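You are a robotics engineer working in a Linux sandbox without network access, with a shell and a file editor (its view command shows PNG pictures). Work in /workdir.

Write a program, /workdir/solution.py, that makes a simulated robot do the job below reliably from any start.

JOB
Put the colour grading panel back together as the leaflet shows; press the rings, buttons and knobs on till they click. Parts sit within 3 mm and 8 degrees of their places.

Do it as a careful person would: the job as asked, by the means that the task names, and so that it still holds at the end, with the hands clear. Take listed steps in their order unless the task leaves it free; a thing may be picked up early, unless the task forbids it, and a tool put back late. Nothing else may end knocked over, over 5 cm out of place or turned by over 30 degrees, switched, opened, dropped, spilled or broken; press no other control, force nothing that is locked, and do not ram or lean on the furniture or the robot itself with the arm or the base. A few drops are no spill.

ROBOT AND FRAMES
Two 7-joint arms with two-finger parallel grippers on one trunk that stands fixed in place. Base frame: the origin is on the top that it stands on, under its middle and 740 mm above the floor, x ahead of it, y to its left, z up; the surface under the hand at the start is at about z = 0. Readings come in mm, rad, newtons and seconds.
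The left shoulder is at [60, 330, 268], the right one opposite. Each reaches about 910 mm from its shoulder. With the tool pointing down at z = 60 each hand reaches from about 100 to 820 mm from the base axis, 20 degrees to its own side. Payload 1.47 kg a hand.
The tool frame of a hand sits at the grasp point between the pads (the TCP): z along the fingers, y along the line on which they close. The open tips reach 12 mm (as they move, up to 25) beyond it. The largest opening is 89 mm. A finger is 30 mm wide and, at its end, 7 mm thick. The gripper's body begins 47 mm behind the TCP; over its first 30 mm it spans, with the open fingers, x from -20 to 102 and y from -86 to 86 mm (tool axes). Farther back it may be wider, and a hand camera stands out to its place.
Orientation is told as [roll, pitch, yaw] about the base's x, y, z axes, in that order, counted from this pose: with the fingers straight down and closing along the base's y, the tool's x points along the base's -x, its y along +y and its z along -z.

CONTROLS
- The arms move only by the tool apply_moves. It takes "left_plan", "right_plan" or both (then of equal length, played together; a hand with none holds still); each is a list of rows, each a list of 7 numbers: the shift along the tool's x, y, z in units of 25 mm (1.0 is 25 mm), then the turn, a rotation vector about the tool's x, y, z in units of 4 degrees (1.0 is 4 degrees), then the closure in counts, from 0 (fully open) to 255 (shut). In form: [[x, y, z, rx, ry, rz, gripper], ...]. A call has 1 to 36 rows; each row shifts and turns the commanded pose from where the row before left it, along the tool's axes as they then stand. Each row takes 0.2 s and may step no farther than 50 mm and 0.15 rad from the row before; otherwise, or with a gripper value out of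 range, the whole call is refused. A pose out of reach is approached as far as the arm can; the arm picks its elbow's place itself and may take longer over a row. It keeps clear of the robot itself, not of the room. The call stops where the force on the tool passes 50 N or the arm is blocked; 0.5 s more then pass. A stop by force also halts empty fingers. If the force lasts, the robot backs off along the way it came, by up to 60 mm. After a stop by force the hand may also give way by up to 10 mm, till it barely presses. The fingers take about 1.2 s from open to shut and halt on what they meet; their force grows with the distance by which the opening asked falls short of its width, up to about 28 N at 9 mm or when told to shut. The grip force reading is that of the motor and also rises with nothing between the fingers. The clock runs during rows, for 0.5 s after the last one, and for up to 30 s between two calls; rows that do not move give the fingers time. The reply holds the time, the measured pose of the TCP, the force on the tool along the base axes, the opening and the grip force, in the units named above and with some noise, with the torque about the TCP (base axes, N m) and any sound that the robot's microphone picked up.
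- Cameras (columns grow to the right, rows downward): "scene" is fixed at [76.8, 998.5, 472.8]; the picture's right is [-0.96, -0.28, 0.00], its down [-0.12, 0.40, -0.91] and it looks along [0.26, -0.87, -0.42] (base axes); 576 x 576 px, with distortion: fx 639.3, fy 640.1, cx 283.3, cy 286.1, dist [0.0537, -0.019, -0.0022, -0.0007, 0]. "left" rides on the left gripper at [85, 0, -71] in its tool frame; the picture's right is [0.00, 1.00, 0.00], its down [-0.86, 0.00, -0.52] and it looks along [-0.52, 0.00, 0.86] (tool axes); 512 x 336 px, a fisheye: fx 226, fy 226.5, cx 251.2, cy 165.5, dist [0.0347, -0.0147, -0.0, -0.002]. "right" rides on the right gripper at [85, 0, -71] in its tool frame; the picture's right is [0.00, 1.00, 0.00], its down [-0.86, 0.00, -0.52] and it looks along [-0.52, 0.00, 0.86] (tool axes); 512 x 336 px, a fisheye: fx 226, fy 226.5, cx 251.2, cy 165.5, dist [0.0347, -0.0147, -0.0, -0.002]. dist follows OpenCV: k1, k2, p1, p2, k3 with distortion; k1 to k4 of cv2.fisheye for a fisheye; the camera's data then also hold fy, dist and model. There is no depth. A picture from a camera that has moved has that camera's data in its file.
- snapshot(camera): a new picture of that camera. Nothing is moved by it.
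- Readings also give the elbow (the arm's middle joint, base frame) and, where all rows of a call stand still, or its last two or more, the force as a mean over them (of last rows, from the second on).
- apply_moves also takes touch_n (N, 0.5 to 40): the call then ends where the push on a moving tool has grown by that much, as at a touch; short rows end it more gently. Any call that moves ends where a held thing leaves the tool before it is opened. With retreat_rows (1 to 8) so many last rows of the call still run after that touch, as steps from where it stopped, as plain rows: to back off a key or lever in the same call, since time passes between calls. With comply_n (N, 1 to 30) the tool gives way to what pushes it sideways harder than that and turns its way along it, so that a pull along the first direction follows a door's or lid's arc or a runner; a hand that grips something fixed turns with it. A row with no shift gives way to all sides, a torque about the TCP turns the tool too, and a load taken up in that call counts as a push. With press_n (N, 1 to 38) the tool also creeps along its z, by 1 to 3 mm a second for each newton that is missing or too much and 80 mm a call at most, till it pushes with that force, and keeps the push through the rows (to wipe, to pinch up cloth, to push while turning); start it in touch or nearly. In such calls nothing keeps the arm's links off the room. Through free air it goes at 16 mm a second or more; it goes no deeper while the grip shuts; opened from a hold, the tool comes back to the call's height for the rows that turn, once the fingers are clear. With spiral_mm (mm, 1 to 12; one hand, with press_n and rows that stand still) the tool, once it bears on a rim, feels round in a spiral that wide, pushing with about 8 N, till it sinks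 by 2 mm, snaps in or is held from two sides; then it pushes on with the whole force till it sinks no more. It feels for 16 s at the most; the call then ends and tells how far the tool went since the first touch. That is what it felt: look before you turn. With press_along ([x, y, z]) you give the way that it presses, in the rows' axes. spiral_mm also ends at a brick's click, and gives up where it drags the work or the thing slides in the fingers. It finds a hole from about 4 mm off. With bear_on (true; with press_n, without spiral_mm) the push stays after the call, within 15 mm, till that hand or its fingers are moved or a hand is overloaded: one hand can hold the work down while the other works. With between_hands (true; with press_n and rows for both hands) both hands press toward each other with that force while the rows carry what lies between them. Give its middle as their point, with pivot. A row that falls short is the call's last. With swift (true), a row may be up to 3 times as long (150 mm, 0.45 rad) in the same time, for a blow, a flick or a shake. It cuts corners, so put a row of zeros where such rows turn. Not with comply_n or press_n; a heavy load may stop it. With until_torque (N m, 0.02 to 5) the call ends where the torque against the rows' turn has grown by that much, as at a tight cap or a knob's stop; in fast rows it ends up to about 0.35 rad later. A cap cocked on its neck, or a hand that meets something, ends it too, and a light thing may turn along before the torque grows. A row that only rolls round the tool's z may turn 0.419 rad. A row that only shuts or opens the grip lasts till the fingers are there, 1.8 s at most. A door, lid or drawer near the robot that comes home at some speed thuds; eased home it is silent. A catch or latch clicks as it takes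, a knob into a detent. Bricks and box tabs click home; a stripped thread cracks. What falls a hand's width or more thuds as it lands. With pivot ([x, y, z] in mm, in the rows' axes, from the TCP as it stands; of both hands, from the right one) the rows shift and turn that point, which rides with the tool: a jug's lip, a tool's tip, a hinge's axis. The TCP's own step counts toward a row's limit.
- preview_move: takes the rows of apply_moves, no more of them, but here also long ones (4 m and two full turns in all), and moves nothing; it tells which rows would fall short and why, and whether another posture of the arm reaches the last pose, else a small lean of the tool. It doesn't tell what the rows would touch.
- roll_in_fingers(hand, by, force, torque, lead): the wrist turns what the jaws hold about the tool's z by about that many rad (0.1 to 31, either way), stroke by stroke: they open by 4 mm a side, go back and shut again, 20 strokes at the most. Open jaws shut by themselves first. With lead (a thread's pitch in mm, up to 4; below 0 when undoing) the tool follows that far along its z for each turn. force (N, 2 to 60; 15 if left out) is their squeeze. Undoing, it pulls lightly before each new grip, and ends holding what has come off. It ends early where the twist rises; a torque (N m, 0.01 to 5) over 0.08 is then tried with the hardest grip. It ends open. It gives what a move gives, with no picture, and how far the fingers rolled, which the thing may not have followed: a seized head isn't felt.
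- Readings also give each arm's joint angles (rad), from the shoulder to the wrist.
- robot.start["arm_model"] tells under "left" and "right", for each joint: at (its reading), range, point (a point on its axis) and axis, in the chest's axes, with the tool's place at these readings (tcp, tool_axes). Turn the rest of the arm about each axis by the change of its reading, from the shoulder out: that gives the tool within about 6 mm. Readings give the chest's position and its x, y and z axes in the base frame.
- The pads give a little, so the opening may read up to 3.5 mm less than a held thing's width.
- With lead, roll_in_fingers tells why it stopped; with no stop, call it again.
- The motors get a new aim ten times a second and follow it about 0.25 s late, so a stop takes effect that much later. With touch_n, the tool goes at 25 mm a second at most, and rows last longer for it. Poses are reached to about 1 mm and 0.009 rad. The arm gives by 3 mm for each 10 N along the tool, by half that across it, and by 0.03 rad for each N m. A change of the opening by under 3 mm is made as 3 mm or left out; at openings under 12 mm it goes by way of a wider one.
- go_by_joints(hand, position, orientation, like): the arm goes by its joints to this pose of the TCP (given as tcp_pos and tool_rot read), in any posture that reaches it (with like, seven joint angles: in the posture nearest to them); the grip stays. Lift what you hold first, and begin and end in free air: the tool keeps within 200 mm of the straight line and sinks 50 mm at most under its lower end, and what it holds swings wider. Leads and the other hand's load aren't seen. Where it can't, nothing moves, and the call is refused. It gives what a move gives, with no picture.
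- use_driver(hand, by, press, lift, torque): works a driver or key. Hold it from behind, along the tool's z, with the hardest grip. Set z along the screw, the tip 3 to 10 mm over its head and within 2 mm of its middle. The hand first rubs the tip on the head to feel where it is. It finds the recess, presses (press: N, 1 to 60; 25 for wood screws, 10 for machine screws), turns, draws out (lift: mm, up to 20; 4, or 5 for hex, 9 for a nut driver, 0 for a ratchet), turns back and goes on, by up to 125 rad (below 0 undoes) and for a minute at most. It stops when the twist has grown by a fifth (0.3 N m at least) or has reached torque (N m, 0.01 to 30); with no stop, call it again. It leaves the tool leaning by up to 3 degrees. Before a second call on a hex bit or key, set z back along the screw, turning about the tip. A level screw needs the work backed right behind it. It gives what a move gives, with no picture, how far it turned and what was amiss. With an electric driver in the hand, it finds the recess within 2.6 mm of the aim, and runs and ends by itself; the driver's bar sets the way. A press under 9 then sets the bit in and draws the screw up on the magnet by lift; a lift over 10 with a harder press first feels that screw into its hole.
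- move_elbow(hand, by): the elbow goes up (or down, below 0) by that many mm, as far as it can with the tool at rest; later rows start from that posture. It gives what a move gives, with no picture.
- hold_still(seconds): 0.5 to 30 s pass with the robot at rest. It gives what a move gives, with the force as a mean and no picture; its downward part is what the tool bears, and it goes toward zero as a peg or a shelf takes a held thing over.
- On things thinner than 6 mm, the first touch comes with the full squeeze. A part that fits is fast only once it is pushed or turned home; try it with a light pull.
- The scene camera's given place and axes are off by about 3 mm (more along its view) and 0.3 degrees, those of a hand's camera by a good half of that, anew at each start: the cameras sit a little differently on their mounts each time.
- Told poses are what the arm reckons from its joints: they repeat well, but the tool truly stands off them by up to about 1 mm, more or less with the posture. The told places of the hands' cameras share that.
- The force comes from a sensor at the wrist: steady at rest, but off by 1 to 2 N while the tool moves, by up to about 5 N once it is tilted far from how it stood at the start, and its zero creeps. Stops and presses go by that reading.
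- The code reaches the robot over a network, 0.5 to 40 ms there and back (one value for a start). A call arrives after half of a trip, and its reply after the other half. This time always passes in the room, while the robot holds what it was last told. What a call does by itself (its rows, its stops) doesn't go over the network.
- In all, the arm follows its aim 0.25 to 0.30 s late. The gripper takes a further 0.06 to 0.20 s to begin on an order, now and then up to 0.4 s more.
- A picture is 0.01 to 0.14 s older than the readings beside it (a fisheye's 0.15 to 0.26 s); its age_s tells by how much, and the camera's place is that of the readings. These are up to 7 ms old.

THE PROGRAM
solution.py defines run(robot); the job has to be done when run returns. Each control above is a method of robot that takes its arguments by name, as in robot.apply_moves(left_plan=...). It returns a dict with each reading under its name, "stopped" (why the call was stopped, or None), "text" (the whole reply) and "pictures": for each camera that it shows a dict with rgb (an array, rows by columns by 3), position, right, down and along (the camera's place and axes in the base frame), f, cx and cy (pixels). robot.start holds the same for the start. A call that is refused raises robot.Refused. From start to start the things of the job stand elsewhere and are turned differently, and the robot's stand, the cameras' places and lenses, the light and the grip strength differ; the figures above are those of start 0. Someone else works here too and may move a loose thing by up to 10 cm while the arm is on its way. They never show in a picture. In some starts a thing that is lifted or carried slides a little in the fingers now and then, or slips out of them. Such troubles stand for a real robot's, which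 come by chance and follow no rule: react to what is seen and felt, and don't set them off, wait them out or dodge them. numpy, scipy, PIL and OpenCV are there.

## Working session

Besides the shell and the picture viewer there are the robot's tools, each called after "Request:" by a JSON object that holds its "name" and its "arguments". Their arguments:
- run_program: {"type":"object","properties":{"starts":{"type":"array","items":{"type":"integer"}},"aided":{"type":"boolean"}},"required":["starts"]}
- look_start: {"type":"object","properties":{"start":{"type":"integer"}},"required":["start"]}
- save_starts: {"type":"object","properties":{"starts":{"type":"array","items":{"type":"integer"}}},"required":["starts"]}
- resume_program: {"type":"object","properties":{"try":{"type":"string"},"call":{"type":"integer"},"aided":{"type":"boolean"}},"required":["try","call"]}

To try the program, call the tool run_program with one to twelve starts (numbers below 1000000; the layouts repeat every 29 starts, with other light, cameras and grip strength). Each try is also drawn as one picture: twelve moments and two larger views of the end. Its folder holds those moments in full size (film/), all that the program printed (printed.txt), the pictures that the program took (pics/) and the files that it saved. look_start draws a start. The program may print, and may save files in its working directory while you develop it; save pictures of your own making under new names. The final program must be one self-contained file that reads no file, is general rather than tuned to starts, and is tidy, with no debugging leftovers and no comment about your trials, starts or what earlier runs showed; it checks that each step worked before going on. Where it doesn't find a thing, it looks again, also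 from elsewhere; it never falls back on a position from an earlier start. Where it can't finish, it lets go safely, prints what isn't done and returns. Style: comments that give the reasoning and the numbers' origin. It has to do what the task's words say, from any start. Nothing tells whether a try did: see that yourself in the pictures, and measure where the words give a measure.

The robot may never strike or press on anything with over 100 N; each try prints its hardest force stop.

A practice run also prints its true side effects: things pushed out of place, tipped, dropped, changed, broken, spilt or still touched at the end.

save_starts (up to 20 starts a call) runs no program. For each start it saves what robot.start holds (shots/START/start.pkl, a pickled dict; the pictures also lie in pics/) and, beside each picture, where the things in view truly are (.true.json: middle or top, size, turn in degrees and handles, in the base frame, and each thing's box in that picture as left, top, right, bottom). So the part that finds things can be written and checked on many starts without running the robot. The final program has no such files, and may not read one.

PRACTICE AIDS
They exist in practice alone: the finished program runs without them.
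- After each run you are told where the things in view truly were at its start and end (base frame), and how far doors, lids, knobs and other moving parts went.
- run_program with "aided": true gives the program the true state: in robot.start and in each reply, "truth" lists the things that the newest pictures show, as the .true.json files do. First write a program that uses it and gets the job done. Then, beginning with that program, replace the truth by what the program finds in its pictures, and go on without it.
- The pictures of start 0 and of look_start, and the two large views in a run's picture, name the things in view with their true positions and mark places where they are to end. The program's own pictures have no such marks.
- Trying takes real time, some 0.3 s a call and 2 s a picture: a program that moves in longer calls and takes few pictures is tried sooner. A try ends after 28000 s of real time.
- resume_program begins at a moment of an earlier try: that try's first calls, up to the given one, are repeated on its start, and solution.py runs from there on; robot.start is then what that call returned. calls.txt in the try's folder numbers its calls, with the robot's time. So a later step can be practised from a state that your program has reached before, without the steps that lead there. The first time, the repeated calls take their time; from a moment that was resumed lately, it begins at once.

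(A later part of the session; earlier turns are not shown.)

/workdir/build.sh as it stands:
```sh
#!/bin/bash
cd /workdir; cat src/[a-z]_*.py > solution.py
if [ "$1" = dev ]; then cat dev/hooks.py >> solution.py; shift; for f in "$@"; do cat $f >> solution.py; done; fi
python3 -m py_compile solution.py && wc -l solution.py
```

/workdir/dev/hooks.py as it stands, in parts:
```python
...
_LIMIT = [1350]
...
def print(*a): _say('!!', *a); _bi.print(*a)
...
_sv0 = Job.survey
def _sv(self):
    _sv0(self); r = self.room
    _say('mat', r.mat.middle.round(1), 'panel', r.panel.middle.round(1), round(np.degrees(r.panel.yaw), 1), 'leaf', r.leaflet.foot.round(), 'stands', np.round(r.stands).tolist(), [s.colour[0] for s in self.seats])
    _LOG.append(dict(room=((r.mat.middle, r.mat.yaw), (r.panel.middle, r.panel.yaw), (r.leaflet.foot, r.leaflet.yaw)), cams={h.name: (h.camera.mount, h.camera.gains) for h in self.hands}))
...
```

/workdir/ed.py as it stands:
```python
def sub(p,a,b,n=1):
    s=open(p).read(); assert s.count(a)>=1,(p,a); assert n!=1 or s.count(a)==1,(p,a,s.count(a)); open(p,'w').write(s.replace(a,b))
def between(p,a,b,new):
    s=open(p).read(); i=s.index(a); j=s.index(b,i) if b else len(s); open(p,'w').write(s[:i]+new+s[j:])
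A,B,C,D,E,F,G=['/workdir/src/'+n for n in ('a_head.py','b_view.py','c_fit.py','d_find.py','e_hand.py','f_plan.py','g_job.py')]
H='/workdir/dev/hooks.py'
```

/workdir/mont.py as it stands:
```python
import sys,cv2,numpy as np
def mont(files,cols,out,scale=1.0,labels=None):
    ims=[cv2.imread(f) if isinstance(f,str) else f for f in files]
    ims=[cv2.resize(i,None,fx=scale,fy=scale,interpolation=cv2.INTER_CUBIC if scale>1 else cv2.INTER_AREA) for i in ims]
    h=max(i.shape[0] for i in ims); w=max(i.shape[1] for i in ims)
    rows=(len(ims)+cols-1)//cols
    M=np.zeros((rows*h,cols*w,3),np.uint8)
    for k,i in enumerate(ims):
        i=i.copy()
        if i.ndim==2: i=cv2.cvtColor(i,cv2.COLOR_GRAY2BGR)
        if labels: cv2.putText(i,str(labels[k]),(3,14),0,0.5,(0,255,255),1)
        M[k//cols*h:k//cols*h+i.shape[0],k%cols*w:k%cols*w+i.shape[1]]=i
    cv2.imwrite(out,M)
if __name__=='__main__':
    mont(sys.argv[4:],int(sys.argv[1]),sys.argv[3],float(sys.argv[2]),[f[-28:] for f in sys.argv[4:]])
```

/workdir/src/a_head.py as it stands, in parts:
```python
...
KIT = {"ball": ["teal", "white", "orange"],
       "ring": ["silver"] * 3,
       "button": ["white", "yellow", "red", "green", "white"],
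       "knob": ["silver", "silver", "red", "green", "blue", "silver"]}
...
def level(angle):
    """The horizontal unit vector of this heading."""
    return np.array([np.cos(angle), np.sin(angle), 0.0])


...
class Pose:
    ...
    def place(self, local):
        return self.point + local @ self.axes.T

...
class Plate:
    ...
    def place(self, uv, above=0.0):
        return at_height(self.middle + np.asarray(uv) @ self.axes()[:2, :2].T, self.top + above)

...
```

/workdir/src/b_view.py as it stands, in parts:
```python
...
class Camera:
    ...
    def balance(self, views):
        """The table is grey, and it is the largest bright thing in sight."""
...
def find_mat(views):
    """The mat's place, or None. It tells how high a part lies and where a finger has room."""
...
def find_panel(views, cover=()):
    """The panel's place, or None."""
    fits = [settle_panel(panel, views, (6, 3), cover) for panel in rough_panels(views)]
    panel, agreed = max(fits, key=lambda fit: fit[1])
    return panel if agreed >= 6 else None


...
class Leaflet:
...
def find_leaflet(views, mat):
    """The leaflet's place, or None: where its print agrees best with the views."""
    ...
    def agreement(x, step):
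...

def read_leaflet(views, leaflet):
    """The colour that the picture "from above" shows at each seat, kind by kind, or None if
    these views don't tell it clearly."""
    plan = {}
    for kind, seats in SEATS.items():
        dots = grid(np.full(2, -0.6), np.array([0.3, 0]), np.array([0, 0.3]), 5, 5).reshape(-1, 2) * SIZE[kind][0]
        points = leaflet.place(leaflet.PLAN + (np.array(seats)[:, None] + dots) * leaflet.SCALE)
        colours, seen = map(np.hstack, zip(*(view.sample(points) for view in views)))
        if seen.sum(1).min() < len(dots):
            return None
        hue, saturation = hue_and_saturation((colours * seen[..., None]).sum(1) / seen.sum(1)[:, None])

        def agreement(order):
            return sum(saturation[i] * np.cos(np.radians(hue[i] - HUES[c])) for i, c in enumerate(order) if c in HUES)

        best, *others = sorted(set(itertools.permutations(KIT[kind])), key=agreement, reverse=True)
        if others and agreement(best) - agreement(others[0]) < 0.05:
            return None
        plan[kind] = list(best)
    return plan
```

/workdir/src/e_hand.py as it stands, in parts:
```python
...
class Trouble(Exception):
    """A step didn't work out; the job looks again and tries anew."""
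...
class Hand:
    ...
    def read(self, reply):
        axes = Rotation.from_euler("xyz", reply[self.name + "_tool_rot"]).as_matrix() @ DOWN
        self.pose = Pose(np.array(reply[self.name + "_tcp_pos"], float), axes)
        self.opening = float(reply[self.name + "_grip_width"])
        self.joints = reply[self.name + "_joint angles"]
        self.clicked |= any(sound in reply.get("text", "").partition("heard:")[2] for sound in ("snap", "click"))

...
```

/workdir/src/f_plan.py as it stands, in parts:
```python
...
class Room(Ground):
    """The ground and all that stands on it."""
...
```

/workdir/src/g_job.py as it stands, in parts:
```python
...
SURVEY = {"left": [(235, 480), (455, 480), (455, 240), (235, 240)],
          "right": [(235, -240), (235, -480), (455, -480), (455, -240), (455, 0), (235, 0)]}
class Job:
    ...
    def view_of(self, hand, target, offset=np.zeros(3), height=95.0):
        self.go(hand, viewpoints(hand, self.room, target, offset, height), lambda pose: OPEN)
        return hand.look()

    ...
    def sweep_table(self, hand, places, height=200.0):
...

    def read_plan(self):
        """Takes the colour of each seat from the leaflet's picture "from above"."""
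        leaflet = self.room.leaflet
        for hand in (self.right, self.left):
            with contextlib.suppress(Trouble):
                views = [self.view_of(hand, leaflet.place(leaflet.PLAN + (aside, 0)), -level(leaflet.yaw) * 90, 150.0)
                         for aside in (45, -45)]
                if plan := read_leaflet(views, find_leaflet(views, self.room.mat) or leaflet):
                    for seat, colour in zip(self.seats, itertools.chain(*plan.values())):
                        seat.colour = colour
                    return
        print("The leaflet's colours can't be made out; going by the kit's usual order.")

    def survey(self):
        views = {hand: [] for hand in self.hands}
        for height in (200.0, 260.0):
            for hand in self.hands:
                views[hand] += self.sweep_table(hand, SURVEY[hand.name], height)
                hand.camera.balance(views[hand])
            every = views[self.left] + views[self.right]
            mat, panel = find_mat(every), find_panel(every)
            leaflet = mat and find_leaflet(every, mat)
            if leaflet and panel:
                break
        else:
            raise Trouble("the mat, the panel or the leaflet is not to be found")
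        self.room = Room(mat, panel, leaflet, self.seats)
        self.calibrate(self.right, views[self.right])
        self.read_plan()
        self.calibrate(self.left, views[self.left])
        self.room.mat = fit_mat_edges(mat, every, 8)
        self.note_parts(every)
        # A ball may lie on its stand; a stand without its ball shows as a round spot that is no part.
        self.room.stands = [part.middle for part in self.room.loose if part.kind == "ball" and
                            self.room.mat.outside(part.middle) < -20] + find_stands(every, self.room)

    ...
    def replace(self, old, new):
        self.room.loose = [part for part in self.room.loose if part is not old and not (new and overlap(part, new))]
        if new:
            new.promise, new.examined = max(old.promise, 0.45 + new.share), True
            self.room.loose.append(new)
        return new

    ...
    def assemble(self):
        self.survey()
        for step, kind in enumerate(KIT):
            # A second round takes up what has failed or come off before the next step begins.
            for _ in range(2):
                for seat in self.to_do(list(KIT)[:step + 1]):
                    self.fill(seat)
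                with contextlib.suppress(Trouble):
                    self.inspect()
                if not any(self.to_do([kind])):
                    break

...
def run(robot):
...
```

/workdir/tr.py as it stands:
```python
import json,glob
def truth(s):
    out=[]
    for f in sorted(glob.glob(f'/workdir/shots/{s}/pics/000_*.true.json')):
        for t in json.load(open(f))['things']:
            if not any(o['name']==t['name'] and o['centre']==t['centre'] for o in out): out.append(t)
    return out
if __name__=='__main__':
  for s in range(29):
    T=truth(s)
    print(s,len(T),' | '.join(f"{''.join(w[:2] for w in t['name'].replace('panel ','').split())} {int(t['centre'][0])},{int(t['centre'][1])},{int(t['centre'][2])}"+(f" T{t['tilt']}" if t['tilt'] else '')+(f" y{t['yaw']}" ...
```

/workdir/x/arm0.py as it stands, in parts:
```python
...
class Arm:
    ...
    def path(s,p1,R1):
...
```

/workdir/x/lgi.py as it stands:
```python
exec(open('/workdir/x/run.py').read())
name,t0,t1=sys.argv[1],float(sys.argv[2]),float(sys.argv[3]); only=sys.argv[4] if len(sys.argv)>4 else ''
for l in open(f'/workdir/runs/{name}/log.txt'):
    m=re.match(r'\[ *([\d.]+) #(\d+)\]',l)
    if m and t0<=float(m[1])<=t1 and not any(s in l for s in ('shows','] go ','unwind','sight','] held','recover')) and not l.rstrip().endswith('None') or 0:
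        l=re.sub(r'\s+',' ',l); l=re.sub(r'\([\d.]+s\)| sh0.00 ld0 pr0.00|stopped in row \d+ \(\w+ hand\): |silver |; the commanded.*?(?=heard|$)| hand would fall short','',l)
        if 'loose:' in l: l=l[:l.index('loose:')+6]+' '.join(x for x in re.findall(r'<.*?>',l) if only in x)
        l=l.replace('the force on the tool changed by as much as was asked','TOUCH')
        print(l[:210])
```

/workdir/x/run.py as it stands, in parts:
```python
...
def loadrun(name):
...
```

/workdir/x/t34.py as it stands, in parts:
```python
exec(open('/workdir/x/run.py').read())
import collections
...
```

View /workdir/runs/020_start37/film.png

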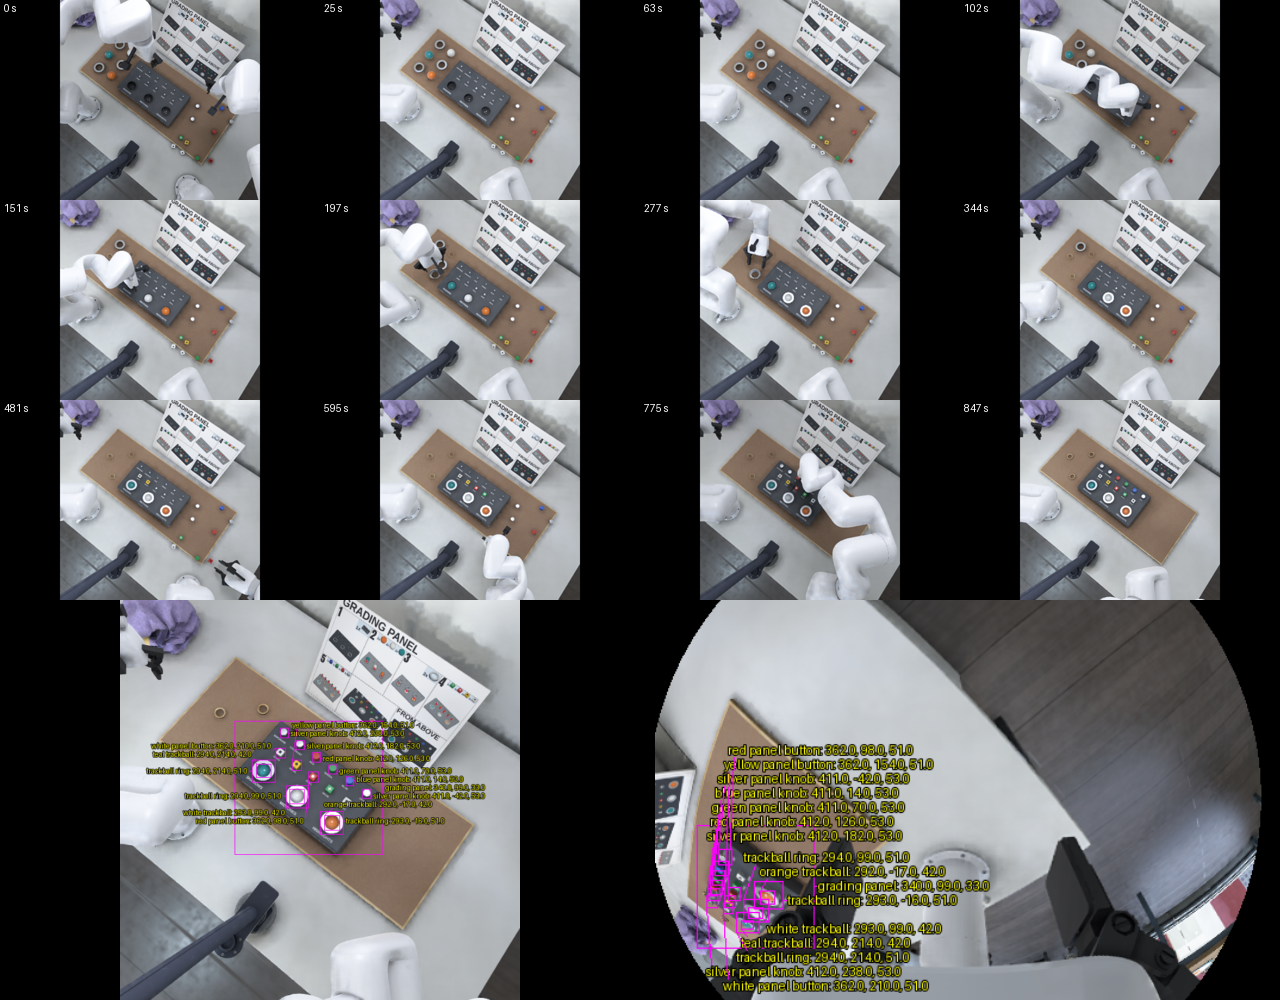

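```bash
cd /workdir; ls runs/020_start37/film; python3 x/lgi.py 020_start37 150 420 "ring" | cut -c1-230
```

```text
00_0s.png
01_25s.png
02_63s.png
03_102s.png
04_151s.png
05_197s.png
06_277s.png
07_344s.png
08_481s.png
09_595s.png
10_775s.png
11_847s.png
[ 155.6 #100] insert left <seat teal ball -114> -> True  
[ 162.1 #109] examine left <ring [270.9 434.8 16.8] T0 sh0.45 ld154 pr1.35> -> <ring [270.7 435.9 16.8] T0 sh0.51 ld143 pr1.35>  
[ 170.4 #116] pick left <ring [270.7 435.9 16.8] T0 sh0.51 ld143 pr1.35> <seat ring 114> -> <grasp <[270.7 435.9 35.7] y112 l0> w58.000000000000014 o71.00000000000001 dTrue>  
[ 173.5 #118] call left {} [283.8, 245.3, 109.6] F [-0.2, 0.3, -0.6] w 0.7 the held thing left the tool
[ 175.3 #119] !! ring: the ring has slipped out of the fingers 
[ 184.9 #125] loose:<ring [451.1 434.6 16.8] T0 sh0.43 ld97 pr1.30> <ring [536. 697.5 6.5] T0 sh-0.02 ld3 pr0.32> <ring [360.2 343.7 16.8] T0 sh0.40 ld70 pr1.28> <ring [293.3 340.6 16.8] T180 sh0.25 ld18 pr1.09
[ 184.9 #125] hunt <seat ring 114> [284. 245.5 109.8] -> None  
[ 198.5 #128] examine left <ring [451.1 434.6 16.8] T0 sh0.43 ld97 pr1.30> -> <ring [450.4 434.9 16.8] T0 sh0.49 ld138 pr1.30>  
[ 207.0 #135] pick left <ring [450.4 434.9 16.8] T0 sh0.49 ld138 pr1.30> <seat ring 114> -> <grasp <[450.4 434.9 35.7] y103 l0> w58.0 o71.0 dTrue>  
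[ 218.5 #140] call left {'touch_n': 5} [294.3, -15.4, 71.1] F [-0.1, -0.4, 0.2] w 58.4 TOUCH
[ 228.9 #146] call left {'touch_n': 25, 'retreat_rows': 1} [293.7, -15.0, 89.9] F [0.2, 0.1, -0.7] w 41.6 None heard: snap 
[ 229.8 #147] press_home left <seat ring 114> [294.1 -14.9 52.2] -> True  
[ 229.8 #147] insert left <seat ring 114> -> True  
[ 233.1 #150] examine left <ring [360.2 343.7 16.8] T0 sh0.40 ld70 pr1.28> -> <ring [360.6 345.3 16.8] T0 sh0.47 ld122 pr1.28>  
[ 241.4 #157] pick left <ring [360.6 345.3 16.8] T0 sh0.47 ld122 pr1.28> <seat ring 0> -> <grasp <[360.6 345.3 35.7] y154 l0> w57.999999999999986 o70.99999999999999 dTrue>  
[ 250.6 #162] call left {'touch_n': 5} [294.6, 99.8, 70.9] F [0.0, 0.1, 0.1] w 58.0 TOUCH
[ 260.0 #168] call left {'touch_n': 25, 'retreat_rows': 1} [294.4, 99.7, 88.9] F [0.6, 0.3, -0.6] w 40.5 None heard: snap 
[ 260.9 #169] press_home left <seat ring 0> [294.4 99.9 52. ] -> True  
[ 260.9 #169] insert left <seat ring 0> -> True  
[ 265.7 #175] examine left <ring [293.3 340.6 16.8] T180 sh0.25 ld18 pr1.09> -> <ring [292.1 337.5 16.8] T180 sh0.25 ld41 pr1.09>  
[ 265.7 #175] TRUE trackball ring [293.0, 339.0, 20.0] T 173 
[ 278.0 #180] !! ring: the ring has moved 
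[ 297.3 #189] examine left <ring [294.2 336.8 16.8] T0 sh0.27 ld8 pr1.09> -> <ring [292.9 337.2 16.8] T180 sh0.28 ld76 pr1.09>  
[ 297.3 #189] TRUE trackball ring [293.0, 339.0, 20.0] T 173 
[ 313.1 #197] pick left <ring [292.9 337.2 16.8] T180 sh0.28 ld76 pr1.09> <seat ring -114> -> <grasp <[287.9 346.6 36.2] y118 l60> w58.000000000000014 o71.00000000000001 dFalse>  
[ 331.4 #203] set_down left <seat ring -114> -> None  
[ 340.3 #207] !! ring: the ring is no longer where it was 
[ 346.3 #213] loose:<ring [536. 697.5 6.5] T0 sh-0.02 ld3 pr0.32> <ring [443.4 422.6 16.8] T0 sh0.46 ld99 pr1.36>
[ 346.3 #213] hunt <seat ring -114> [454.4 444.7 16.8] -> None  
[ 349.2 #216] examine left <ring [443.4 422.6 16.8] T0 sh0.46 ld99 pr1.36> -> <ring [443.4 422.4 16.8] T0 sh0.49 ld133 pr1.36>  
[ 357.4 #223] pick left <ring [443.4 422.4 16.8] T0 sh0.49 ld133 pr1.36> <seat ring -114> -> <grasp <[443.4 422.4 35.7] y-167 l0> w57.99999999999998 o70.99999999999997 dTrue>  
[ 366.6 #228] call left {'touch_n': 5} [295.2, 214.1, 71.1] F [-0.1, 0.4, 0.4] w 58.4 TOUCH
[ 376.0 #234] call left {'touch_n': 25, 'retreat_rows': 1} [294.8, 214.4, 89.1] F [-0.2, 0.1, -0.3] w 41.2 None heard: snap 
[ 376.9 #235] press_home left <seat ring -114> [294.9 214.2 52.6] -> True  
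[ 376.9 #235] insert left <seat ring -114> -> True  
[ 393.4 #248] examine right <white button [ 184.2 -207.9 12.2] T32 sh-0.03 ld1 pr0.40> -> <white button [ 183.3 -208.3 12.2] T33 sh0.25 ld23 pr0.70>  
[ 404.9 #255] pick right <white button [ 183.3 -208.3 12.2] T33 sh0.25 ld23 pr0.70> <seat white button -112> -> <grasp <[ 174.5 -201.8 34.9] y-132 l28> w19.00000000000002 o26.00000000000002 dFalse>  
[ 414.4 #260] set_down right <seat white button -112> -> None  
[ 416.8 #263] examine right <white button [ 309.1 -221.1 16.3] T6 sh0.00 ld0 pr1.50> -> <white button [ 309.1 -221.3 16.3] T0 sh0.52 ld25 pr1.50>  
```

```bash
cd /workdir && grep -l "made out" runs/*/printed.txt; cat > x/t33.py <<'E'
exec(open('/workdir/x/run.py').read())
import inspect
src=open('/workdir/src/b_view.py').read(); src=src[src.index('def read_leaflet'):].replace("        if others and agreement","        others and M.append(round(float(agreement(best) - agreement(others[0])),2))\n        if others and agreement")
exec(src)
for d in sorted(glob.glob('/workdir/runs/018_*')+glob.glob('/workdir/runs/020_*')):
    name=os.path.basename(d); V,room=loadrun(name)
    views=V[12:14]; M=[]
    lf=find_leaflet(views,room.mat)
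    plan=read_leaflet(views,lf or room.leaflet)
    print(name,[v.hand[0] for v in V[10:16]],bool(lf),plan==KIT,M,flush=True)
E
python3 x/t33.py
```

```text
runs/013_start19/printed.txt
runs/013_start3/printed.txt
018_start1 ['r', 'r', 'r', 'r', 'l', 'l'] True True [0.6, 0.28, 0.55]
018_start12 ['r', 'r', 'r', 'r', 'l', 'l'] True True [0.53, 0.28, 0.51]
018_start15 ['r', 'r', 'r', 'r', 'l', 'l'] True True [0.59, 0.27, 0.49]
018_start16 ['r', 'r', 'r', 'r', 'l', 'l'] True True [0.55, 0.3, 0.51]
018_start17 ['r', 'r', 'r', 'r', 'l', 'l'] True True [0.58, 0.28, 0.5]
018_start18 ['r', 'r', 'r', 'r', 'l', 'l'] True True [0.57, 0.29, 0.52]
018_start19 ['r', 'r', 'r', 'r', 'l', 'l'] True True [0.52, 0.23, 0.5]
018_start22 ['r', 'r', 'r', 'r', 'l', 'l'] True True [0.59, 0.28, 0.52]
018_start23 ['r', 'r', 'r', 'r', 'l', 'l'] True True [0.56, 0.28, 0.52]
018_start24 ['r', 'r', 'r', 'r', 'l', 'l'] True True [0.58, 0.28, 0.51]
018_start4 ['r', 'r', 'r', 'r', 'l', 'l'] True True [0.55, 0.28, 0.52]
018_start5 ['r', 'r', 'r', 'r', 'l', 'l'] True True [0.57, 0.28, 0.52]
020_start25 ['r', 'r', 'r', 'r', 'l', 'l'] True True [0.52, 0.26, 0.5]
020_start27 ['r', 'r', 'r', 'r', 'l', 'l'] True True [0.57, 0.3, 0.52]
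020_start28 ['r', 'r', 'r', 'r', 'l', 'l'] True True [0.55, 0.28, 0.52]
020_start29 ['r', 'r', 'r', 'r', 'l', 'l'] True True [0.62, 0.3, 0.53]
020_start31 ['r', 'r', 'r', 'r', 'l', 'l'] True True [0.6, 0.3, 0.53]
020_start32 ['r', 'r', 'r', 'r', 'l', 'l'] True True [0.54, 0.28, 0.52]
020_start34 ['r', 'r', 'r', 'r', 'l', 'l'] True True [0.59, 0.28, 0.51]
020_start35 ['r', 'r', 'r', 'r', 'l', 'l'] True True [0.56, 0.27, 0.51]
020_start36 ['r', 'r', 'r', 'r', 'l', 'l'] True True [0.57, 0.29, 0.5]
020_start37 ['r', 'r', 'r', 'r', 'l', 'l'] True True [0.57, 0.28, 0.51]
020_start38 ['r', 'r', 'r', 'r', 'l', 'l'] True True [0.57, 0.28, 0.51]
020_start41 ['r', 'r', 'r', 'r', 'l', 'l'] True True [0.57, 0.27, 0.51]
```

```bash
cd /workdir && python3 - <<'E'
exec(open('ed.py').read())
between(G,'    def read_plan(self):','        self.room = Room(mat','''    def read_plan(self):
        """Takes the colour of each seat from the leaflet's picture "from above"."""
        leaflet = self.room.leaflet
        for (back, height), hand in itertools.product(((90, 150.0), (130, 120.0)), (self.right, self.left)):
            with contextlib.suppress(Trouble):
                views = [self.view_of(hand, leaflet.place(leaflet.PLAN + (aside, 0)), -level(leaflet.yaw) * back, height)
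                         for aside in (45, -45)]
                if plan := read_leaflet(views, find_leaflet(views, self.room.mat) or leaflet):
                    for seat, colour in zip(self.seats, itertools.chain(*plan.values())):
                        seat.colour = colour
                    return
        raise Trouble("the leaflet's colours can't be made out")

    def survey(self, height):
        """Finds the mat, the panel, the leaflet and the parts, and tunes both cameras."""
        views = {hand: self.sweep_table(hand, SURVEY[hand.name], height) for hand in self.hands}
        for hand in self.hands:
            hand.camera.balance(views[hand])
        every = views[self.left] + views[self.right]
        mat, panel = find_mat(every), find_panel(every)
        leaflet = mat and find_leaflet(every, mat)
        if not (leaflet and panel):
            raise Trouble("the mat, the panel or the leaflet is not to be found")
''')
sub(G,'''        self.survey()
        for step''','''        try:
            self.survey(200.0)
        except (Trouble, self.robot.Refused) as trouble:
            print(f"Looking again from higher up: {trouble}")
            self.survey(240.0)
        for step''')
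sub(H,"def _sv(self):\n    _sv0(self);","def _sv(self, *a):\n    _sv0(self, *a);")
E
cat > dev/bk.py <<'E'
SLIP_KINDS = ('button', 'knob'); DO_KINDS = ('ball', 'ring', 'button', 'knob'); _LIMIT[0] = 2300
E
./build.sh dev dev/bk.py dev/slip.py; cat x/t32.py
```

```text
2342 solution.py
exec(open('/workdir/x/run.py').read())
for s in (1,3,4,5,9,10,12,15,16,19,22,23):
    L=open(f'runs/017_start{s}/log.txt').read().split('\n'); V,_=loadrun(f'017_start{s}')
    for i,l in enumerate(L):
        if 'INJECT' in l:
            m=re.match(r'\[ *([\d.]+) #(\d+)\] INJECT (\w+) (\w+) (\d+) (\d+) \[(.*)\]',l); t0=float(m[1])
            nxt=next((x for x in L[i:] if ' examine ' in x and m[4] in x.split('->')[-1] and m[3] in x.split('->')[-1]),'')
            ins=next((x for x in L[i:] if ' insert ' in x and 'True' in x),'[9999.')
            print(s,m[3],m[4],m[5],m[6],np.array(m[7].split(),float).round(),'->',re.sub(r'\s+',' ',nxt.split('->')[-1])[:50],'t+%.0f'%(float(nxt[1:7])-t0 if nxt else -1),'done +%.0f'%(float(ins[1:6])-t0))
```

Request:
{"name": "run_program", "arguments": {"starts": [30,33,39,40,42,43,44,48], "aided": true}}

```text
start 30: the program ran to its end; ended at 1188 s after 831 calls; force stops 0; side effects: none; picture: runs/021_start30/film.png
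truly, at the start (base frame, mm): grading panel middle [340.0, 0.0, 33.0], turned -90.0 degrees; teal trackball middle [190.0, 162.0, 32.0], turned 7.0 degrees; white trackball middle [445.0, 245.0, 33.0], turned -90.0 degrees; orange trackball middle [275.0, 245.0, 33.0], turned -90.0 degrees; trackball ring middle [270.0, 335.0, 17.0], turned -90.0 degrees; trackball ring middle [360.0, 245.0, 17.0], turned -90.0 degrees; trackball ring middle [450.0, 351.0, 17.0], turned 170.0 degrees; silver panel knob middle [407.0, -326.0, 19.0], turned 65.0 degrees; silver panel knob middle [363.0, -339.0, 19.0], turned 165.0 degrees; red panel knob middle [488.0, -330.0, 19.0], turned -32.0 degrees; green panel knob middle [158.0, -397.0, 9.0], turned -131.0 degrees; blue panel knob middle [516.0, -240.0, 19.0], turned -36.0 degrees; silver panel knob middle [515.0, -381.0, 19.0], turned -30.0 degrees; white panel button middle [314.0, -219.0, 16.0], turned 21.0 degrees; yellow panel button middle [300.0, -404.0, 16.0], turned -107.0 degrees; red panel button middle [207.0, -344.0, 16.0], turned -175.0 degrees
truly, at the end (base frame, mm): grading panel middle [339.0, 1.0, 33.0], turned -91.0 degrees; teal trackball middle [294.0, 117.0, 42.0], turned -7.0 degrees; white trackball middle [293.0, 2.0, 42.0], turned -150.0 degrees; orange trackball middle [292.0, -114.0, 42.0], turned 9.0 degrees; trackball ring middle [293.0, 1.0, 51.0], turned -170.0 degrees; trackball ring middle [294.0, 116.0, 51.0], turned -130.0 degrees; trackball ring middle [291.0, -114.0, 51.0], turned 147.0 degrees; silver panel knob middle [412.0, 84.0, 53.0], turned -163.0 degrees; silver panel knob middle [409.0, -140.0, 53.0], turned -57.0 degrees; red panel knob middle [411.0, 28.0, 53.0],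 turned 155.0 degrees; green panel knob middle [410.0, -28.0, 53.0], turned -54.0 degrees; blue panel knob middle [410.0, -84.0, 53.0], turned 73.0 degrees; silver panel knob middle [412.0, 140.0, 53.0], turned -170.0 degrees; white panel button middle [362.0, 112.0, 51.0], turned 89.0 degrees; yellow panel button middle [361.0, 56.0, 51.0], turned -91.0 degrees; red panel button middle [361.0, 0.0, 51.0], turned 179.0 degrees
white button: the white button has slipped out of the fingers
white button: the white button is no longer where it was
yellow button: the yellow button has slipped out of the fingers
red button: the red button has slipped out of the fingers
green button: the green button has slipped out of the fingers
green button: the green button has slipped out of the fingers
white button: the white button has slipped out of the fingers
white button: the white button has slipped out of the fingers
silver knob: the silver knob has slipped out of the fingers
silver knob: the silver knob has slipped out of the fingers
red knob: the red knob has slipped out of the fingers
green knob: the green knob has slipped out of the fingers
blue knob: the blue knob has slipped out of the fingers
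silver knob: the silver knob has slipped out of the fingers
The panel is put together.
clock 1188 calls 831 pics 149 real 2099 cpu 94

start 33: the program ran to its end; ended at 1260 s after 839 calls; force stops 0; side effects: none; picture: runs/021_start33/film.png
truly, at the start (base frame, mm): grading panel middle [360.0, 139.0, 33.0], turned -87.0 degrees; teal trackball middle [360.0, 485.0, 33.0], turned -90.0 degrees; white trackball middle [445.0, 395.0, 33.0], turned -90.0 degrees; orange trackball middle [275.0, 395.0, 33.0], turned -90.0 degrees; trackball ring middle [198.0, 290.0, 17.0], turned -44.0 degrees; trackball ring middle [360.0, 395.0, 17.0], turned -90.0 degrees; trackball ring middle [450.0, 485.0, 17.0], turned -90.0 degrees; silver panel knob middle [395.0, -191.0, 19.0], turned -161.0 degrees; silver panel knob middle [376.0, -92.0, 19.0], turned -98.0 degrees; red panel knob middle [418.0, -296.0, 10.0], turned 3.0 degrees; green panel knob middle [285.0, -133.0, 19.0], turned -116.0 degrees; blue panel knob middle [463.0, -278.0, 10.0], turned 180.0 degrees; silver panel knob middle [471.0, -104.0, 19.0], turned -26.0 degrees; white panel button middle [81.0, -161.0, 6.0], turned 61.0 degrees; yellow panel button middle [184.0, -74.0, 13.0], turned 56.0 degrees; red panel button middle [296.0, -188.0, 16.0], turned 39.0 degrees
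truly, at the end (base frame, mm): grading panel middle [357.0, 138.0, 33.0], turned -88.0 degrees; teal trackball middle [307.0, 252.0, 42.0], turned -147.0 degrees; white trackball middle [310.0, 137.0, 42.0], turned -86.0 degrees; orange trackball middle [315.0, 22.0, 42.0], turned -71.0 degrees; trackball ring middle [306.0, 252.0, 51.0], turned -128.0 degrees; trackball ring middle [311.0, 137.0, 51.0], turned -150.0 degrees; trackball ring middle [315.0, 22.0, 51.0], turned -150.0 degrees; silver panel knob middle [434.0, 1.0, 53.0], turned -20.0 degrees; silver panel knob middle [423.0, 281.0, 53.0], turned -73.0 degrees; red panel knob middle [427.0, 169.0, 53.0], turned -114.0 degrees; green panel knob middle [430.0, 113.0, 53.0], turned 156.0 degrees; blue panel knob middle [432.0, 57.0, 53.0], turned -152.0 degrees; silver panel knob middle [425.0, 225.0, 53.0], turned 114.0 degrees; white panel button middle [383.0, 27.0, 51.0], turned 2.0 degrees; yellow panel button middle [376.0, 195.0, 51.0], turned -88.0 degrees; red panel button middle [379.0, 139.0, 51.0], turned 2.0 degrees
white button: the white button has slipped out of the fingers
yellow button: the yellow button has slipped out of the fingers
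yellow button: the yellow button has slipped out of the fingers
red button: the red button is no longer where it was
red button: the red button has slipped out of the fingers
green button: the green button has slipped out of the fingers
white button: the white button has slipped out of the fingers
silver knob: the silver knob has slipped out of the fingers
silver knob: the silver knob has slipped out of the fingers
red knob: the red knob has slipped out of the fingers
green knob: the green knob has slipped out of the fingers
blue knob: the blue knob has slipped out of the fingers
silver knob: the silver knob has slipped out of the fingers
The panel is put together.
clock 1260 calls 839 pics 150 real 2171 cpu 90

start 39: the program ran to its end; ended at 1262 s after 832 calls; force stops 0; side effects: none; picture: runs/021_start39/film.png
truly, at the start (base frame, mm): grading panel middle [411.0, 196.0, 33.0], turned 83.0 degrees; teal trackball middle [360.0, 535.0, 33.0], turned -90.0 degrees; white trackball middle [445.0, 445.0, 33.0], turned -90.0 degrees; orange trackball middle [197.0, 426.0, 32.0], turned -34.0 degrees; trackball ring middle [222.0, 323.0, 17.0], turned -146.0 degrees; trackball ring middle [360.0, 445.0, 17.0], turned -90.0 degrees; trackball ring middle [450.0, 535.0, 17.0], turned -90.0 degrees; silver panel knob middle [442.0, -38.0, 19.0], turned 3.0 degrees; silver panel knob middle [415.0, -81.0, 19.0], turned 163.0 degrees; red panel knob middle [514.0, -48.0, 19.0], turned -152.0 degrees; green panel knob middle [172.0, -140.0, 10.0], turned -89.0 degrees; blue panel knob middle [337.0, -119.0, 19.0], turned 6.0 degrees; silver panel knob middle [509.0, -115.0, 19.0], turned 100.0 degrees; white panel button middle [199.0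, -23.0, 16.0], turned 103.0 degrees; yellow panel button middle [183.0, -73.0, 12.0], turned -151.0 degrees; red panel button middle [303.0, -206.0, 16.0], turned -138.0 degrees
truly, at the end (base frame, mm): grading panel middle [410.0, 195.0, 33.0], turned 84.0 degrees; teal trackball middle [443.0, 76.0, 42.0], turned 154.0 degrees; white trackball middle [457.0, 190.0, 42.0], turned -110.0 degrees; orange trackball middle [469.0, 305.0, 42.0], turned -117.0 degrees; trackball ring middle [469.0, 305.0, 51.0], turned -177.0 degrees; trackball ring middle [456.0, 191.0, 51.0], turned -169.0 degrees; trackball ring middle [444.0, 76.0, 51.0], turned -169.0 degrees; silver panel knob middle [354.0, 342.0, 53.0], turned 47.0 degrees; silver panel knob middle [330.0, 120.0, 53.0], turned -43.0 degrees; red panel knob middle [336.0, 175.0, 53.0], turned -160.0 degrees; green panel knob middle [342.0, 231.0, 53.0], turned 58.0 degrees; blue panel knob middle [348.0, 287.0, 53.0], turned -30.0 degrees; silver panel knob middle [324.0, 64.0, 53.0], turned -147.0 degrees; white panel button middle [376.0, 86.0, 51.0], turned 83.0 degrees; yellow panel button middle [383.0, 142.0, 51.0], turned 84.0 degrees; red panel button middle [389.0, 198.0, 51.0], turned -95.0 degrees
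white button: the white button has slipped out of the fingers
green button: the green button has slipped out of the fingers
red button: the red button has slipped out of the fingers
yellow button: the yellow button is no longer where it was
yellow button: the yellow button has slipped out of the fingers
white button: the white button has slipped out of the fingers
silver knob: the silver knob has slipped out of the fingers
blue knob: the blue knob has slipped out of the fingers
green knob: the green knob has slipped out of the fingers
red knob: the red knob has slipped out of the fingers
silver knob: the silver knob has slipped out of the fingers
silver knob: the silver knob has slipped out of the fingers
The panel is put together.
clock 1262 calls 832 pics 155 real 2243 cpu 130

start 40: the program ran to its end; ended at 703 s after 459 calls; force stops 0; side effects: gp knob1 is still touched; picture: runs/021_start40/film.png
truly, at the start (base frame, mm): grading panel middle [335.0, 133.0, 32.0], turned 0.0 degrees; teal trackball middle [360.0, 435.0, 33.0], turned -90.0 degrees; white trackball middle [445.0, 345.0, 33.0], turned -90.0 degrees; orange trackball middle [246.0, 312.0, 32.0], turned 1.0 degrees; trackball ring middle [270.0, 435.0, 17.0], turned -90.0 degrees; trackball ring middle [360.0, 345.0, 17.0], turned -90.0 degrees; trackball ring middle [450.0, 435.0, 17.0], turned -90.0 degrees; silver panel knob middle [378.0, -345.0, 10.0], turned -2.0 degrees; silver panel knob middle [494.0, -187.0, 19.0], turned -53.0 degrees; red panel knob middle [437.0, -306.0, 19.0], turned 66.0 degrees; green panel knob middle [166.0, -233.0, 9.0], turned 168.0 degrees; blue panel knob middle [516.0, -134.0, 19.0], turned -46.0 degrees; silver panel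 knob middle [341.0, -313.0, 19.0], turned -20.0 degrees; white panel button middle [275.0, -302.0, 16.0], turned 28.0 degrees; yellow panel button middle [117.0, -136.0, 6.0], turned -175.0 degrees; red panel button middle [162.0, -128.0, 6.0], turned -36.0 degrees
truly, at the end (base frame, mm): grading panel middle [332.0, 132.0, 32.0], turned 0.0 degrees; teal trackball middle [216.0, 87.0, 40.0], turned 11.0 degrees; white trackball middle [331.0, 86.0, 41.0], turned -151.0 degrees; orange trackball middle [446.0, 86.0, 42.0], turned 24.0 degrees; trackball ring middle [216.0, 87.0, 49.0], turned -170.0 degrees; trackball ring middle [446.0, 86.0, 51.0], turned -35.0 degrees; trackball ring middle [331.0, 86.0, 50.0], turned -110.0 degrees; silver panel knob middle [378.0, -345.0, 10.0], turned -2.0 degrees; silver panel knob middle [256.0, -517.0, 237.0], turned 47.0 degrees; red panel knob middle [437.0, -306.0, 19.0], turned 66.0 degrees; green panel knob middle [166.0, -233.0, 9.0], turned 168.0 degrees; blue panel knob middle [516.0, -134.0, 19.0], turned -46.0 degrees; silver panel knob middle [341.0, -313.0, 19.0], turned -20.0 degrees; white panel button middle [444.0, 154.0, 50.0], turned 90.0 degrees; yellow panel button middle [276.0, 155.0, 49.0], turned 89.0 degrees; red panel button middle [332.0, 154.0, 50.0], turned 0.0 degrees
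silver ring: the silver ring is no longer where it was
white button: the white button has slipped out of the fingers
green button: the green button has slipped out of the fingers
red button: the red button has slipped out of the fingers
yellow button: the yellow button has slipped out of the fingers
white button: the white button has slipped out of the fingers
silver knob: the silver knob has slipped out of the fingers
silver knob: it found no way there; nothing moved
Stopped: it found no way there; nothing moved
Not done: silver knob, silver knob, red knob, green knob, blue knob, silver knob
clock 703 calls 459 pics 90 real 1312 cpu 82

start 42: the program ran to its end; ended at 1171 s after 794 calls; force stops 0; side effects: none; picture: runs/021_start42/film.png
truly, at the start (base frame, mm): grading panel middle [340.0, 100.0, 33.0], turned -90.0 degrees; teal trackball middle [360.0, 435.0, 33.0], turned -90.0 degrees; white trackball middle [445.0, 345.0, 33.0], turned -90.0 degrees; orange trackball middle [275.0, 345.0, 33.0], turned -90.0 degrees; trackball ring middle [270.0, 435.0, 17.0], turned -90.0 degrees; trackball ring middle [360.0, 345.0, 17.0], turned -90.0 degrees; trackball ring middle [453.0, 423.0, 17.0], turned -176.0 degrees; silver panel knob middle [505.0, -309.0, 19.0], turned -9.0 degrees; silver panel knob middle [423.0, -193.0, 19.0], turned -168.0 degrees; red panel knob middle [477.0, -250.0, 19.0], turned 84.0 degrees; green panel knob middle [274.0, -231.0, 19.0], turned -33.0 degrees; blue panel knob middle [505.0, -167.0, 19.0], turned -156.0 degrees; silver panel knob middle [370.0, -261.0, 19.0], turned 57.0 degrees; white panel button middle [184.0, -293.0, 13.0], turned 127.0 degrees; yellow panel button middle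 [224.0, -305.0, 16.0], turned -177.0 degrees; red panel button middle [138.0, -230.0, 6.0], turned 161.0 degrees
truly, at the end (base frame, mm): grading panel middle [338.0, 98.0, 33.0], turned -91.0 degrees; teal trackball middle [294.0, 214.0, 42.0], turned -130.0 degrees; white trackball middle [293.0, 99.0, 42.0], turned -91.0 degrees; orange trackball middle [291.0, -15.0, 42.0], turned -72.0 degrees; trackball ring middle [291.0, -16.0, 51.0], turned -30.0 degrees; trackball ring middle [294.0, 214.0, 51.0], turned -130.0 degrees; trackball ring middle [292.0, 99.0, 51.0], turned 144.0 degrees; silver panel knob middle [408.0, -43.0, 53.0], turned 120.0 degrees; silver panel knob middle [412.0, 237.0, 53.0], turned 7.0 degrees; red panel knob middle [410.0, 125.0, 53.0], turned -162.0 degrees; green panel knob middle [410.0, 69.0, 53.0], turned 60.0 degrees; blue panel knob middle [409.0, 13.0, 53.0], turned 4.0 degrees; silver panel knob middle [411.0, 181.0, 53.0], turned 142.0 degrees; white panel button middle [359.0, -14.0, 51.0], turned -90.0 degrees; yellow panel button middle [361.0, 154.0, 51.0], turned -91.0 degrees; red panel button middle [360.0, 98.0, 51.0], turned 89.0 degrees
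white button: the white button has slipped out of the fingers
yellow button: the yellow button has slipped out of the fingers
red button: the red button has slipped out of the fingers
green button: the green button has slipped out of the fingers
white button: the white button has slipped out of the fingers
silver knob: the silver knob has slipped out of the fingers
silver knob: the silver knob has slipped out of the fingers
red knob: the red knob has slipped out of the fingers
green knob: the green knob has slipped out of the fingers
blue knob: the blue knob has slipped out of the fingers
silver knob: the silver knob has slipped out of the fingers
The panel is put together.
clock 1171 calls 794 pics 146 real 2026 cpu 95

start 43: the program ran to its end; ended at 1363 s after 895 calls; force stops 0; side effects: none; picture: runs/021_start43/film.png
truly, at the start (base frame, mm): grading panel middle [340.0, 0.0, 33.0], turned -90.0 degrees; teal trackball middle [208.0, 229.0, 32.0], turned -142.0 degrees; white trackball middle [445.0, 245.0, 33.0], turned -90.0 degrees; orange trackball middle [275.0, 245.0, 33.0], turned -90.0 degrees; trackball ring middle [286.0, 324.0, 17.0], turned -162.0 degrees; trackball ring middle [360.0, 245.0, 17.0], turned -90.0 degrees; trackball ring middle [404.0, 351.0, 17.0], turned 86.0 degrees; silver panel knob middle [393.0, -257.0, 19.0], turned 103.0 degrees; silver panel knob middle [357.0, -402.0, 19.0], turned -22.0 degrees; red panel knob middle [506.0, -242.0, 19.0], turned 110.0 degrees; green panel knob middle [175.0, -402.0, 9.0], turned 2.0 degrees; blue panel knob middle [331.0, -234.0, 19.0], turned -150.0 degrees; silver panel knob middle [460.0, -357.0, 19.0], turned -66.0 degrees; white panel button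 middle [296.0, -328.0, 16.0], turned -167.0 degrees; yellow panel button middle [154.0, -462.0, 6.0], turned 16.0 degrees; red panel button middle [219.0, -382.0, 16.0], turned 111.0 degrees
truly, at the end (base frame, mm): grading panel middle [340.0, 0.0, 33.0], turned -90.0 degrees; teal trackball middle [294.0, 114.0, 42.0], turned -122.0 degrees; white trackball middle [294.0, 0.0, 42.0], turned -90.0 degrees; orange trackball middle [293.0, -116.0, 42.0], turned -32.0 degrees; trackball ring middle [294.0, -115.0, 51.0], turned 118.0 degrees; trackball ring middle [294.0, 115.0, 51.0], turned -130.0 degrees; trackball ring middle [294.0, 0.0, 51.0], turned 46.0 degrees; silver panel knob middle [412.0, 140.0, 53.0], turned -116.0 degrees; silver panel knob middle [412.0, -140.0, 53.0], turned 112.0 degrees; red panel knob middle [412.0, 28.0, 53.0], turned -85.0 degrees; green panel knob middle [412.0, -28.0, 53.0], turned -138.0 degrees; blue panel knob middle [412.0, -84.0, 53.0], turned -64.0 degrees; silver panel knob middle [412.0, 84.0, 53.0], turned 77.0 degrees; white panel button middle [362.0, 112.0, 51.0], turned 180.0 degrees; yellow panel button middle [362.0, 56.0, 51.0], turned 90.0 degrees; red panel button middle [362.0, 0.0, 51.0], turned 0.0 degrees
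white button: the white button has slipped out of the fingers
yellow button: the yellow button has slipped out of the fingers
yellow button: the yellow button is no longer where it was
red button: the red button has slipped out of the fingers
green button: the green button has slipped out of the fingers
white button: the white button has slipped out of the fingers
silver knob: the silver knob has slipped out of the fingers
silver knob: the silver knob has slipped out of the fingers
red knob: the red knob has slipped out of the fingers
green knob: the green knob has slipped out of the fingers
blue knob: the blue knob has slipped out of the fingers
silver knob: the silver knob has slipped out of the fingers
The panel is put together.
clock 1363 calls 895 pics 159 real 2305 cpu 108

start 44: the program ran to its end; ended at 1299 s after 839 calls; force stops 0; side effects: none; picture: runs/021_start44/film.png
truly, at the start (base frame, mm): grading panel middle [340.0, 200.0, 33.0], turned -90.0 degrees; teal trackball middle [360.0, 535.0, 33.0], turned -90.0 degrees; white trackball middle [445.0, 445.0, 33.0], turned -90.0 degrees; orange trackball middle [275.0, 445.0, 33.0], turned -90.0 degrees; trackball ring middle [270.0, 535.0, 17.0], turned -90.0 degrees; trackball ring middle [360.0, 445.0, 17.0], turned -90.0 degrees; trackball ring middle [459.0, 549.0, 17.0], turned -42.0 degrees; silver panel knob middle [517.0, -120.0, 19.0], turned 16.0 degrees; silver panel knob middle [474.0, -176.0, 19.0], turned 174.0 degrees; red panel knob middle [505.0, -70.0, 19.0], turned -100.0 degrees; green panel knob middle [252.0, -83.0, 19.0], turned 117.0 degrees; blue panel knob middle [373.0, -178.0, 19.0], turned -102.0 degrees; silver panel knob middle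 [444.0, -129.0, 19.0], turned 49.0 degrees; white panel button middle [317.0, -239.0, 10.0], turned -154.0 degrees; yellow panel button middle [66.0, -149.0, 6.0], turned -89.0 degrees; red panel button middle [239.0, -121.0, 16.0], turned -86.0 degrees
truly, at the end (base frame, mm): grading panel middle [339.0, 200.0, 33.0], turned -90.0 degrees; teal trackball middle [294.0, 315.0, 42.0], turned -150.0 degrees; white trackball middle [294.0, 199.0, 42.0], turned -110.0 degrees; orange trackball middle [293.0, 84.0, 42.0], turned -29.0 degrees; trackball ring middle [293.0, 200.0, 51.0], turned -110.0 degrees; trackball ring middle [294.0, 315.0, 51.0], turned -110.0 degrees; trackball ring middle [293.0, 85.0, 51.0], turned -63.0 degrees; silver panel knob middle [412.0, 283.0, 53.0], turned 8.0 degrees; silver panel knob middle [411.0, 59.0, 53.0], turned -18.0 degrees; red panel knob middle [411.0, 227.0, 53.0], turned 63.0 degrees; green panel knob middle [411.0, 171.0, 53.0], turned -158.0 degrees; blue panel knob middle [411.0, 115.0, 53.0], turned -163.0 degrees; silver panel knob middle [412.0, 339.0, 53.0], turned -60.0 degrees; white panel button middle [361.0, 87.0, 51.0], turned -90.0 degrees; yellow panel button middle [362.0, 255.0, 51.0], turned 90.0 degrees; red panel button middle [361.0, 199.0, 51.0], turned 0.0 degrees
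white button: the white button has slipped out of the fingers
yellow button: the yellow button has slipped out of the fingers
red button: the red button has slipped out of the fingers
green button: the green button has slipped out of the fingers
white button: the white button has slipped out of the fingers
silver knob: the silver knob has slipped out of the fingers
silver knob: the silver knob has slipped out of the fingers
red knob: the red knob has slipped out of the fingers
green knob: the green knob has slipped out of the fingers
blue knob: the blue knob has slipped out of the fingers
silver knob: the silver knob has slipped out of the fingers
The panel is put together.
clock 1299 calls 839 pics 149 real 2172 cpu 103

start 48: the program ran to its end; ended at 1006 s after 715 calls; force stops 0; side effects: none; picture: runs/021_start48/film.png
truly, at the start (base frame, mm): grading panel middle [339.0, -53.0, 33.0], turned -176.0 degrees; teal trackball middle [360.0, 235.0, 33.0], turned -90.0 degrees; white trackball middle [445.0, 145.0, 33.0], turned -90.0 degrees; orange trackball middle [215.0, 130.0, 32.0], turned -152.0 degrees; trackball ring middle [270.0, 235.0, 17.0], turned -90.0 degrees; trackball ring middle [360.0, 145.0, 17.0], turned -90.0 degrees; trackball ring middle [434.0, 253.0, 17.0], turned -100.0 degrees; silver panel knob middle [484.0, -505.0, 19.0], turned -157.0 degrees; silver panel knob middle [382.0, -394.0, 19.0], turned -77.0 degrees; red panel knob middle [510.0, -398.0, 19.0], turned -25.0 degrees; green panel knob middle [173.0, -418.0, 9.0], turned -72.0 degrees; blue panel knob middle [406.0, -499.0, 19.0], turned 157.0 degrees; silver panel knob middle [458.0, -365.0, 19.0], turned -110.0 degrees; white panel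 button middle [297.0, -486.0, 16.0], turned -19.0 degrees; yellow panel button middle [253.0, -568.0, 6.0], turned 34.0 degrees; red panel button middle [99.0, -500.0, 6.0], turned 160.0 degrees
truly, at the end (base frame, mm): grading panel middle [339.0, -54.0, 33.0], turned -176.0 degrees; teal trackball middle [450.0, 1.0, 42.0], turned -150.0 degrees; white trackball middle [335.0, -7.0, 42.0], turned -110.0 degrees; orange trackball middle [221.0, -15.0, 42.0], turned -102.0 degrees; trackball ring middle [336.0, -8.0, 51.0], turned -90.0 degrees; trackball ring middle [451.0, 0.0, 51.0], turned -148.0 degrees; trackball ring middle [221.0, -15.0, 51.0], turned -161.0 degrees; silver panel knob middle [204.0, -135.0, 53.0], turned -114.0 degrees; silver panel knob middle [483.0, -116.0, 53.0], turned 53.0 degrees; red panel knob middle [371.0, -124.0, 53.0], turned 54.0 degrees; green panel knob middle [316.0, -127.0, 53.0], turned -1.0 degrees; blue panel knob middle [260.0, -131.0, 53.0], turned -121.0 degrees; silver panel knob middle [427.0, -120.0, 53.0], turned -51.0 degrees; white panel button middle [452.0, -68.0, 51.0], turned 4.0 degrees; yellow panel button middle [396.0, -72.0, 51.0], turned -87.0 degrees; red panel button middle [340.0, -76.0, 51.0], turned -86.0 degrees
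silver ring: the silver ring is no longer where it was
white button: the white button has slipped out of the fingers
yellow button: the yellow button has slipped out of the fingers
red button: the red button has slipped out of the fingers
green button: the green button has slipped out of the fingers
white button: the white button has slipped out of the fingers
silver knob: the silver knob has slipped out of the fingers
silver knob: the silver knob has slipped out of the fingers
blue knob: the blue knob has slipped out of the fingers
silver knob: the silver knob has slipped out of the fingers
green knob: the green knob has slipped out of the fingers
red knob: the red knob has slipped out of the fingers
The panel is put together.
clock 1006 calls 715 pics 135 real 1803 cpu 87
```

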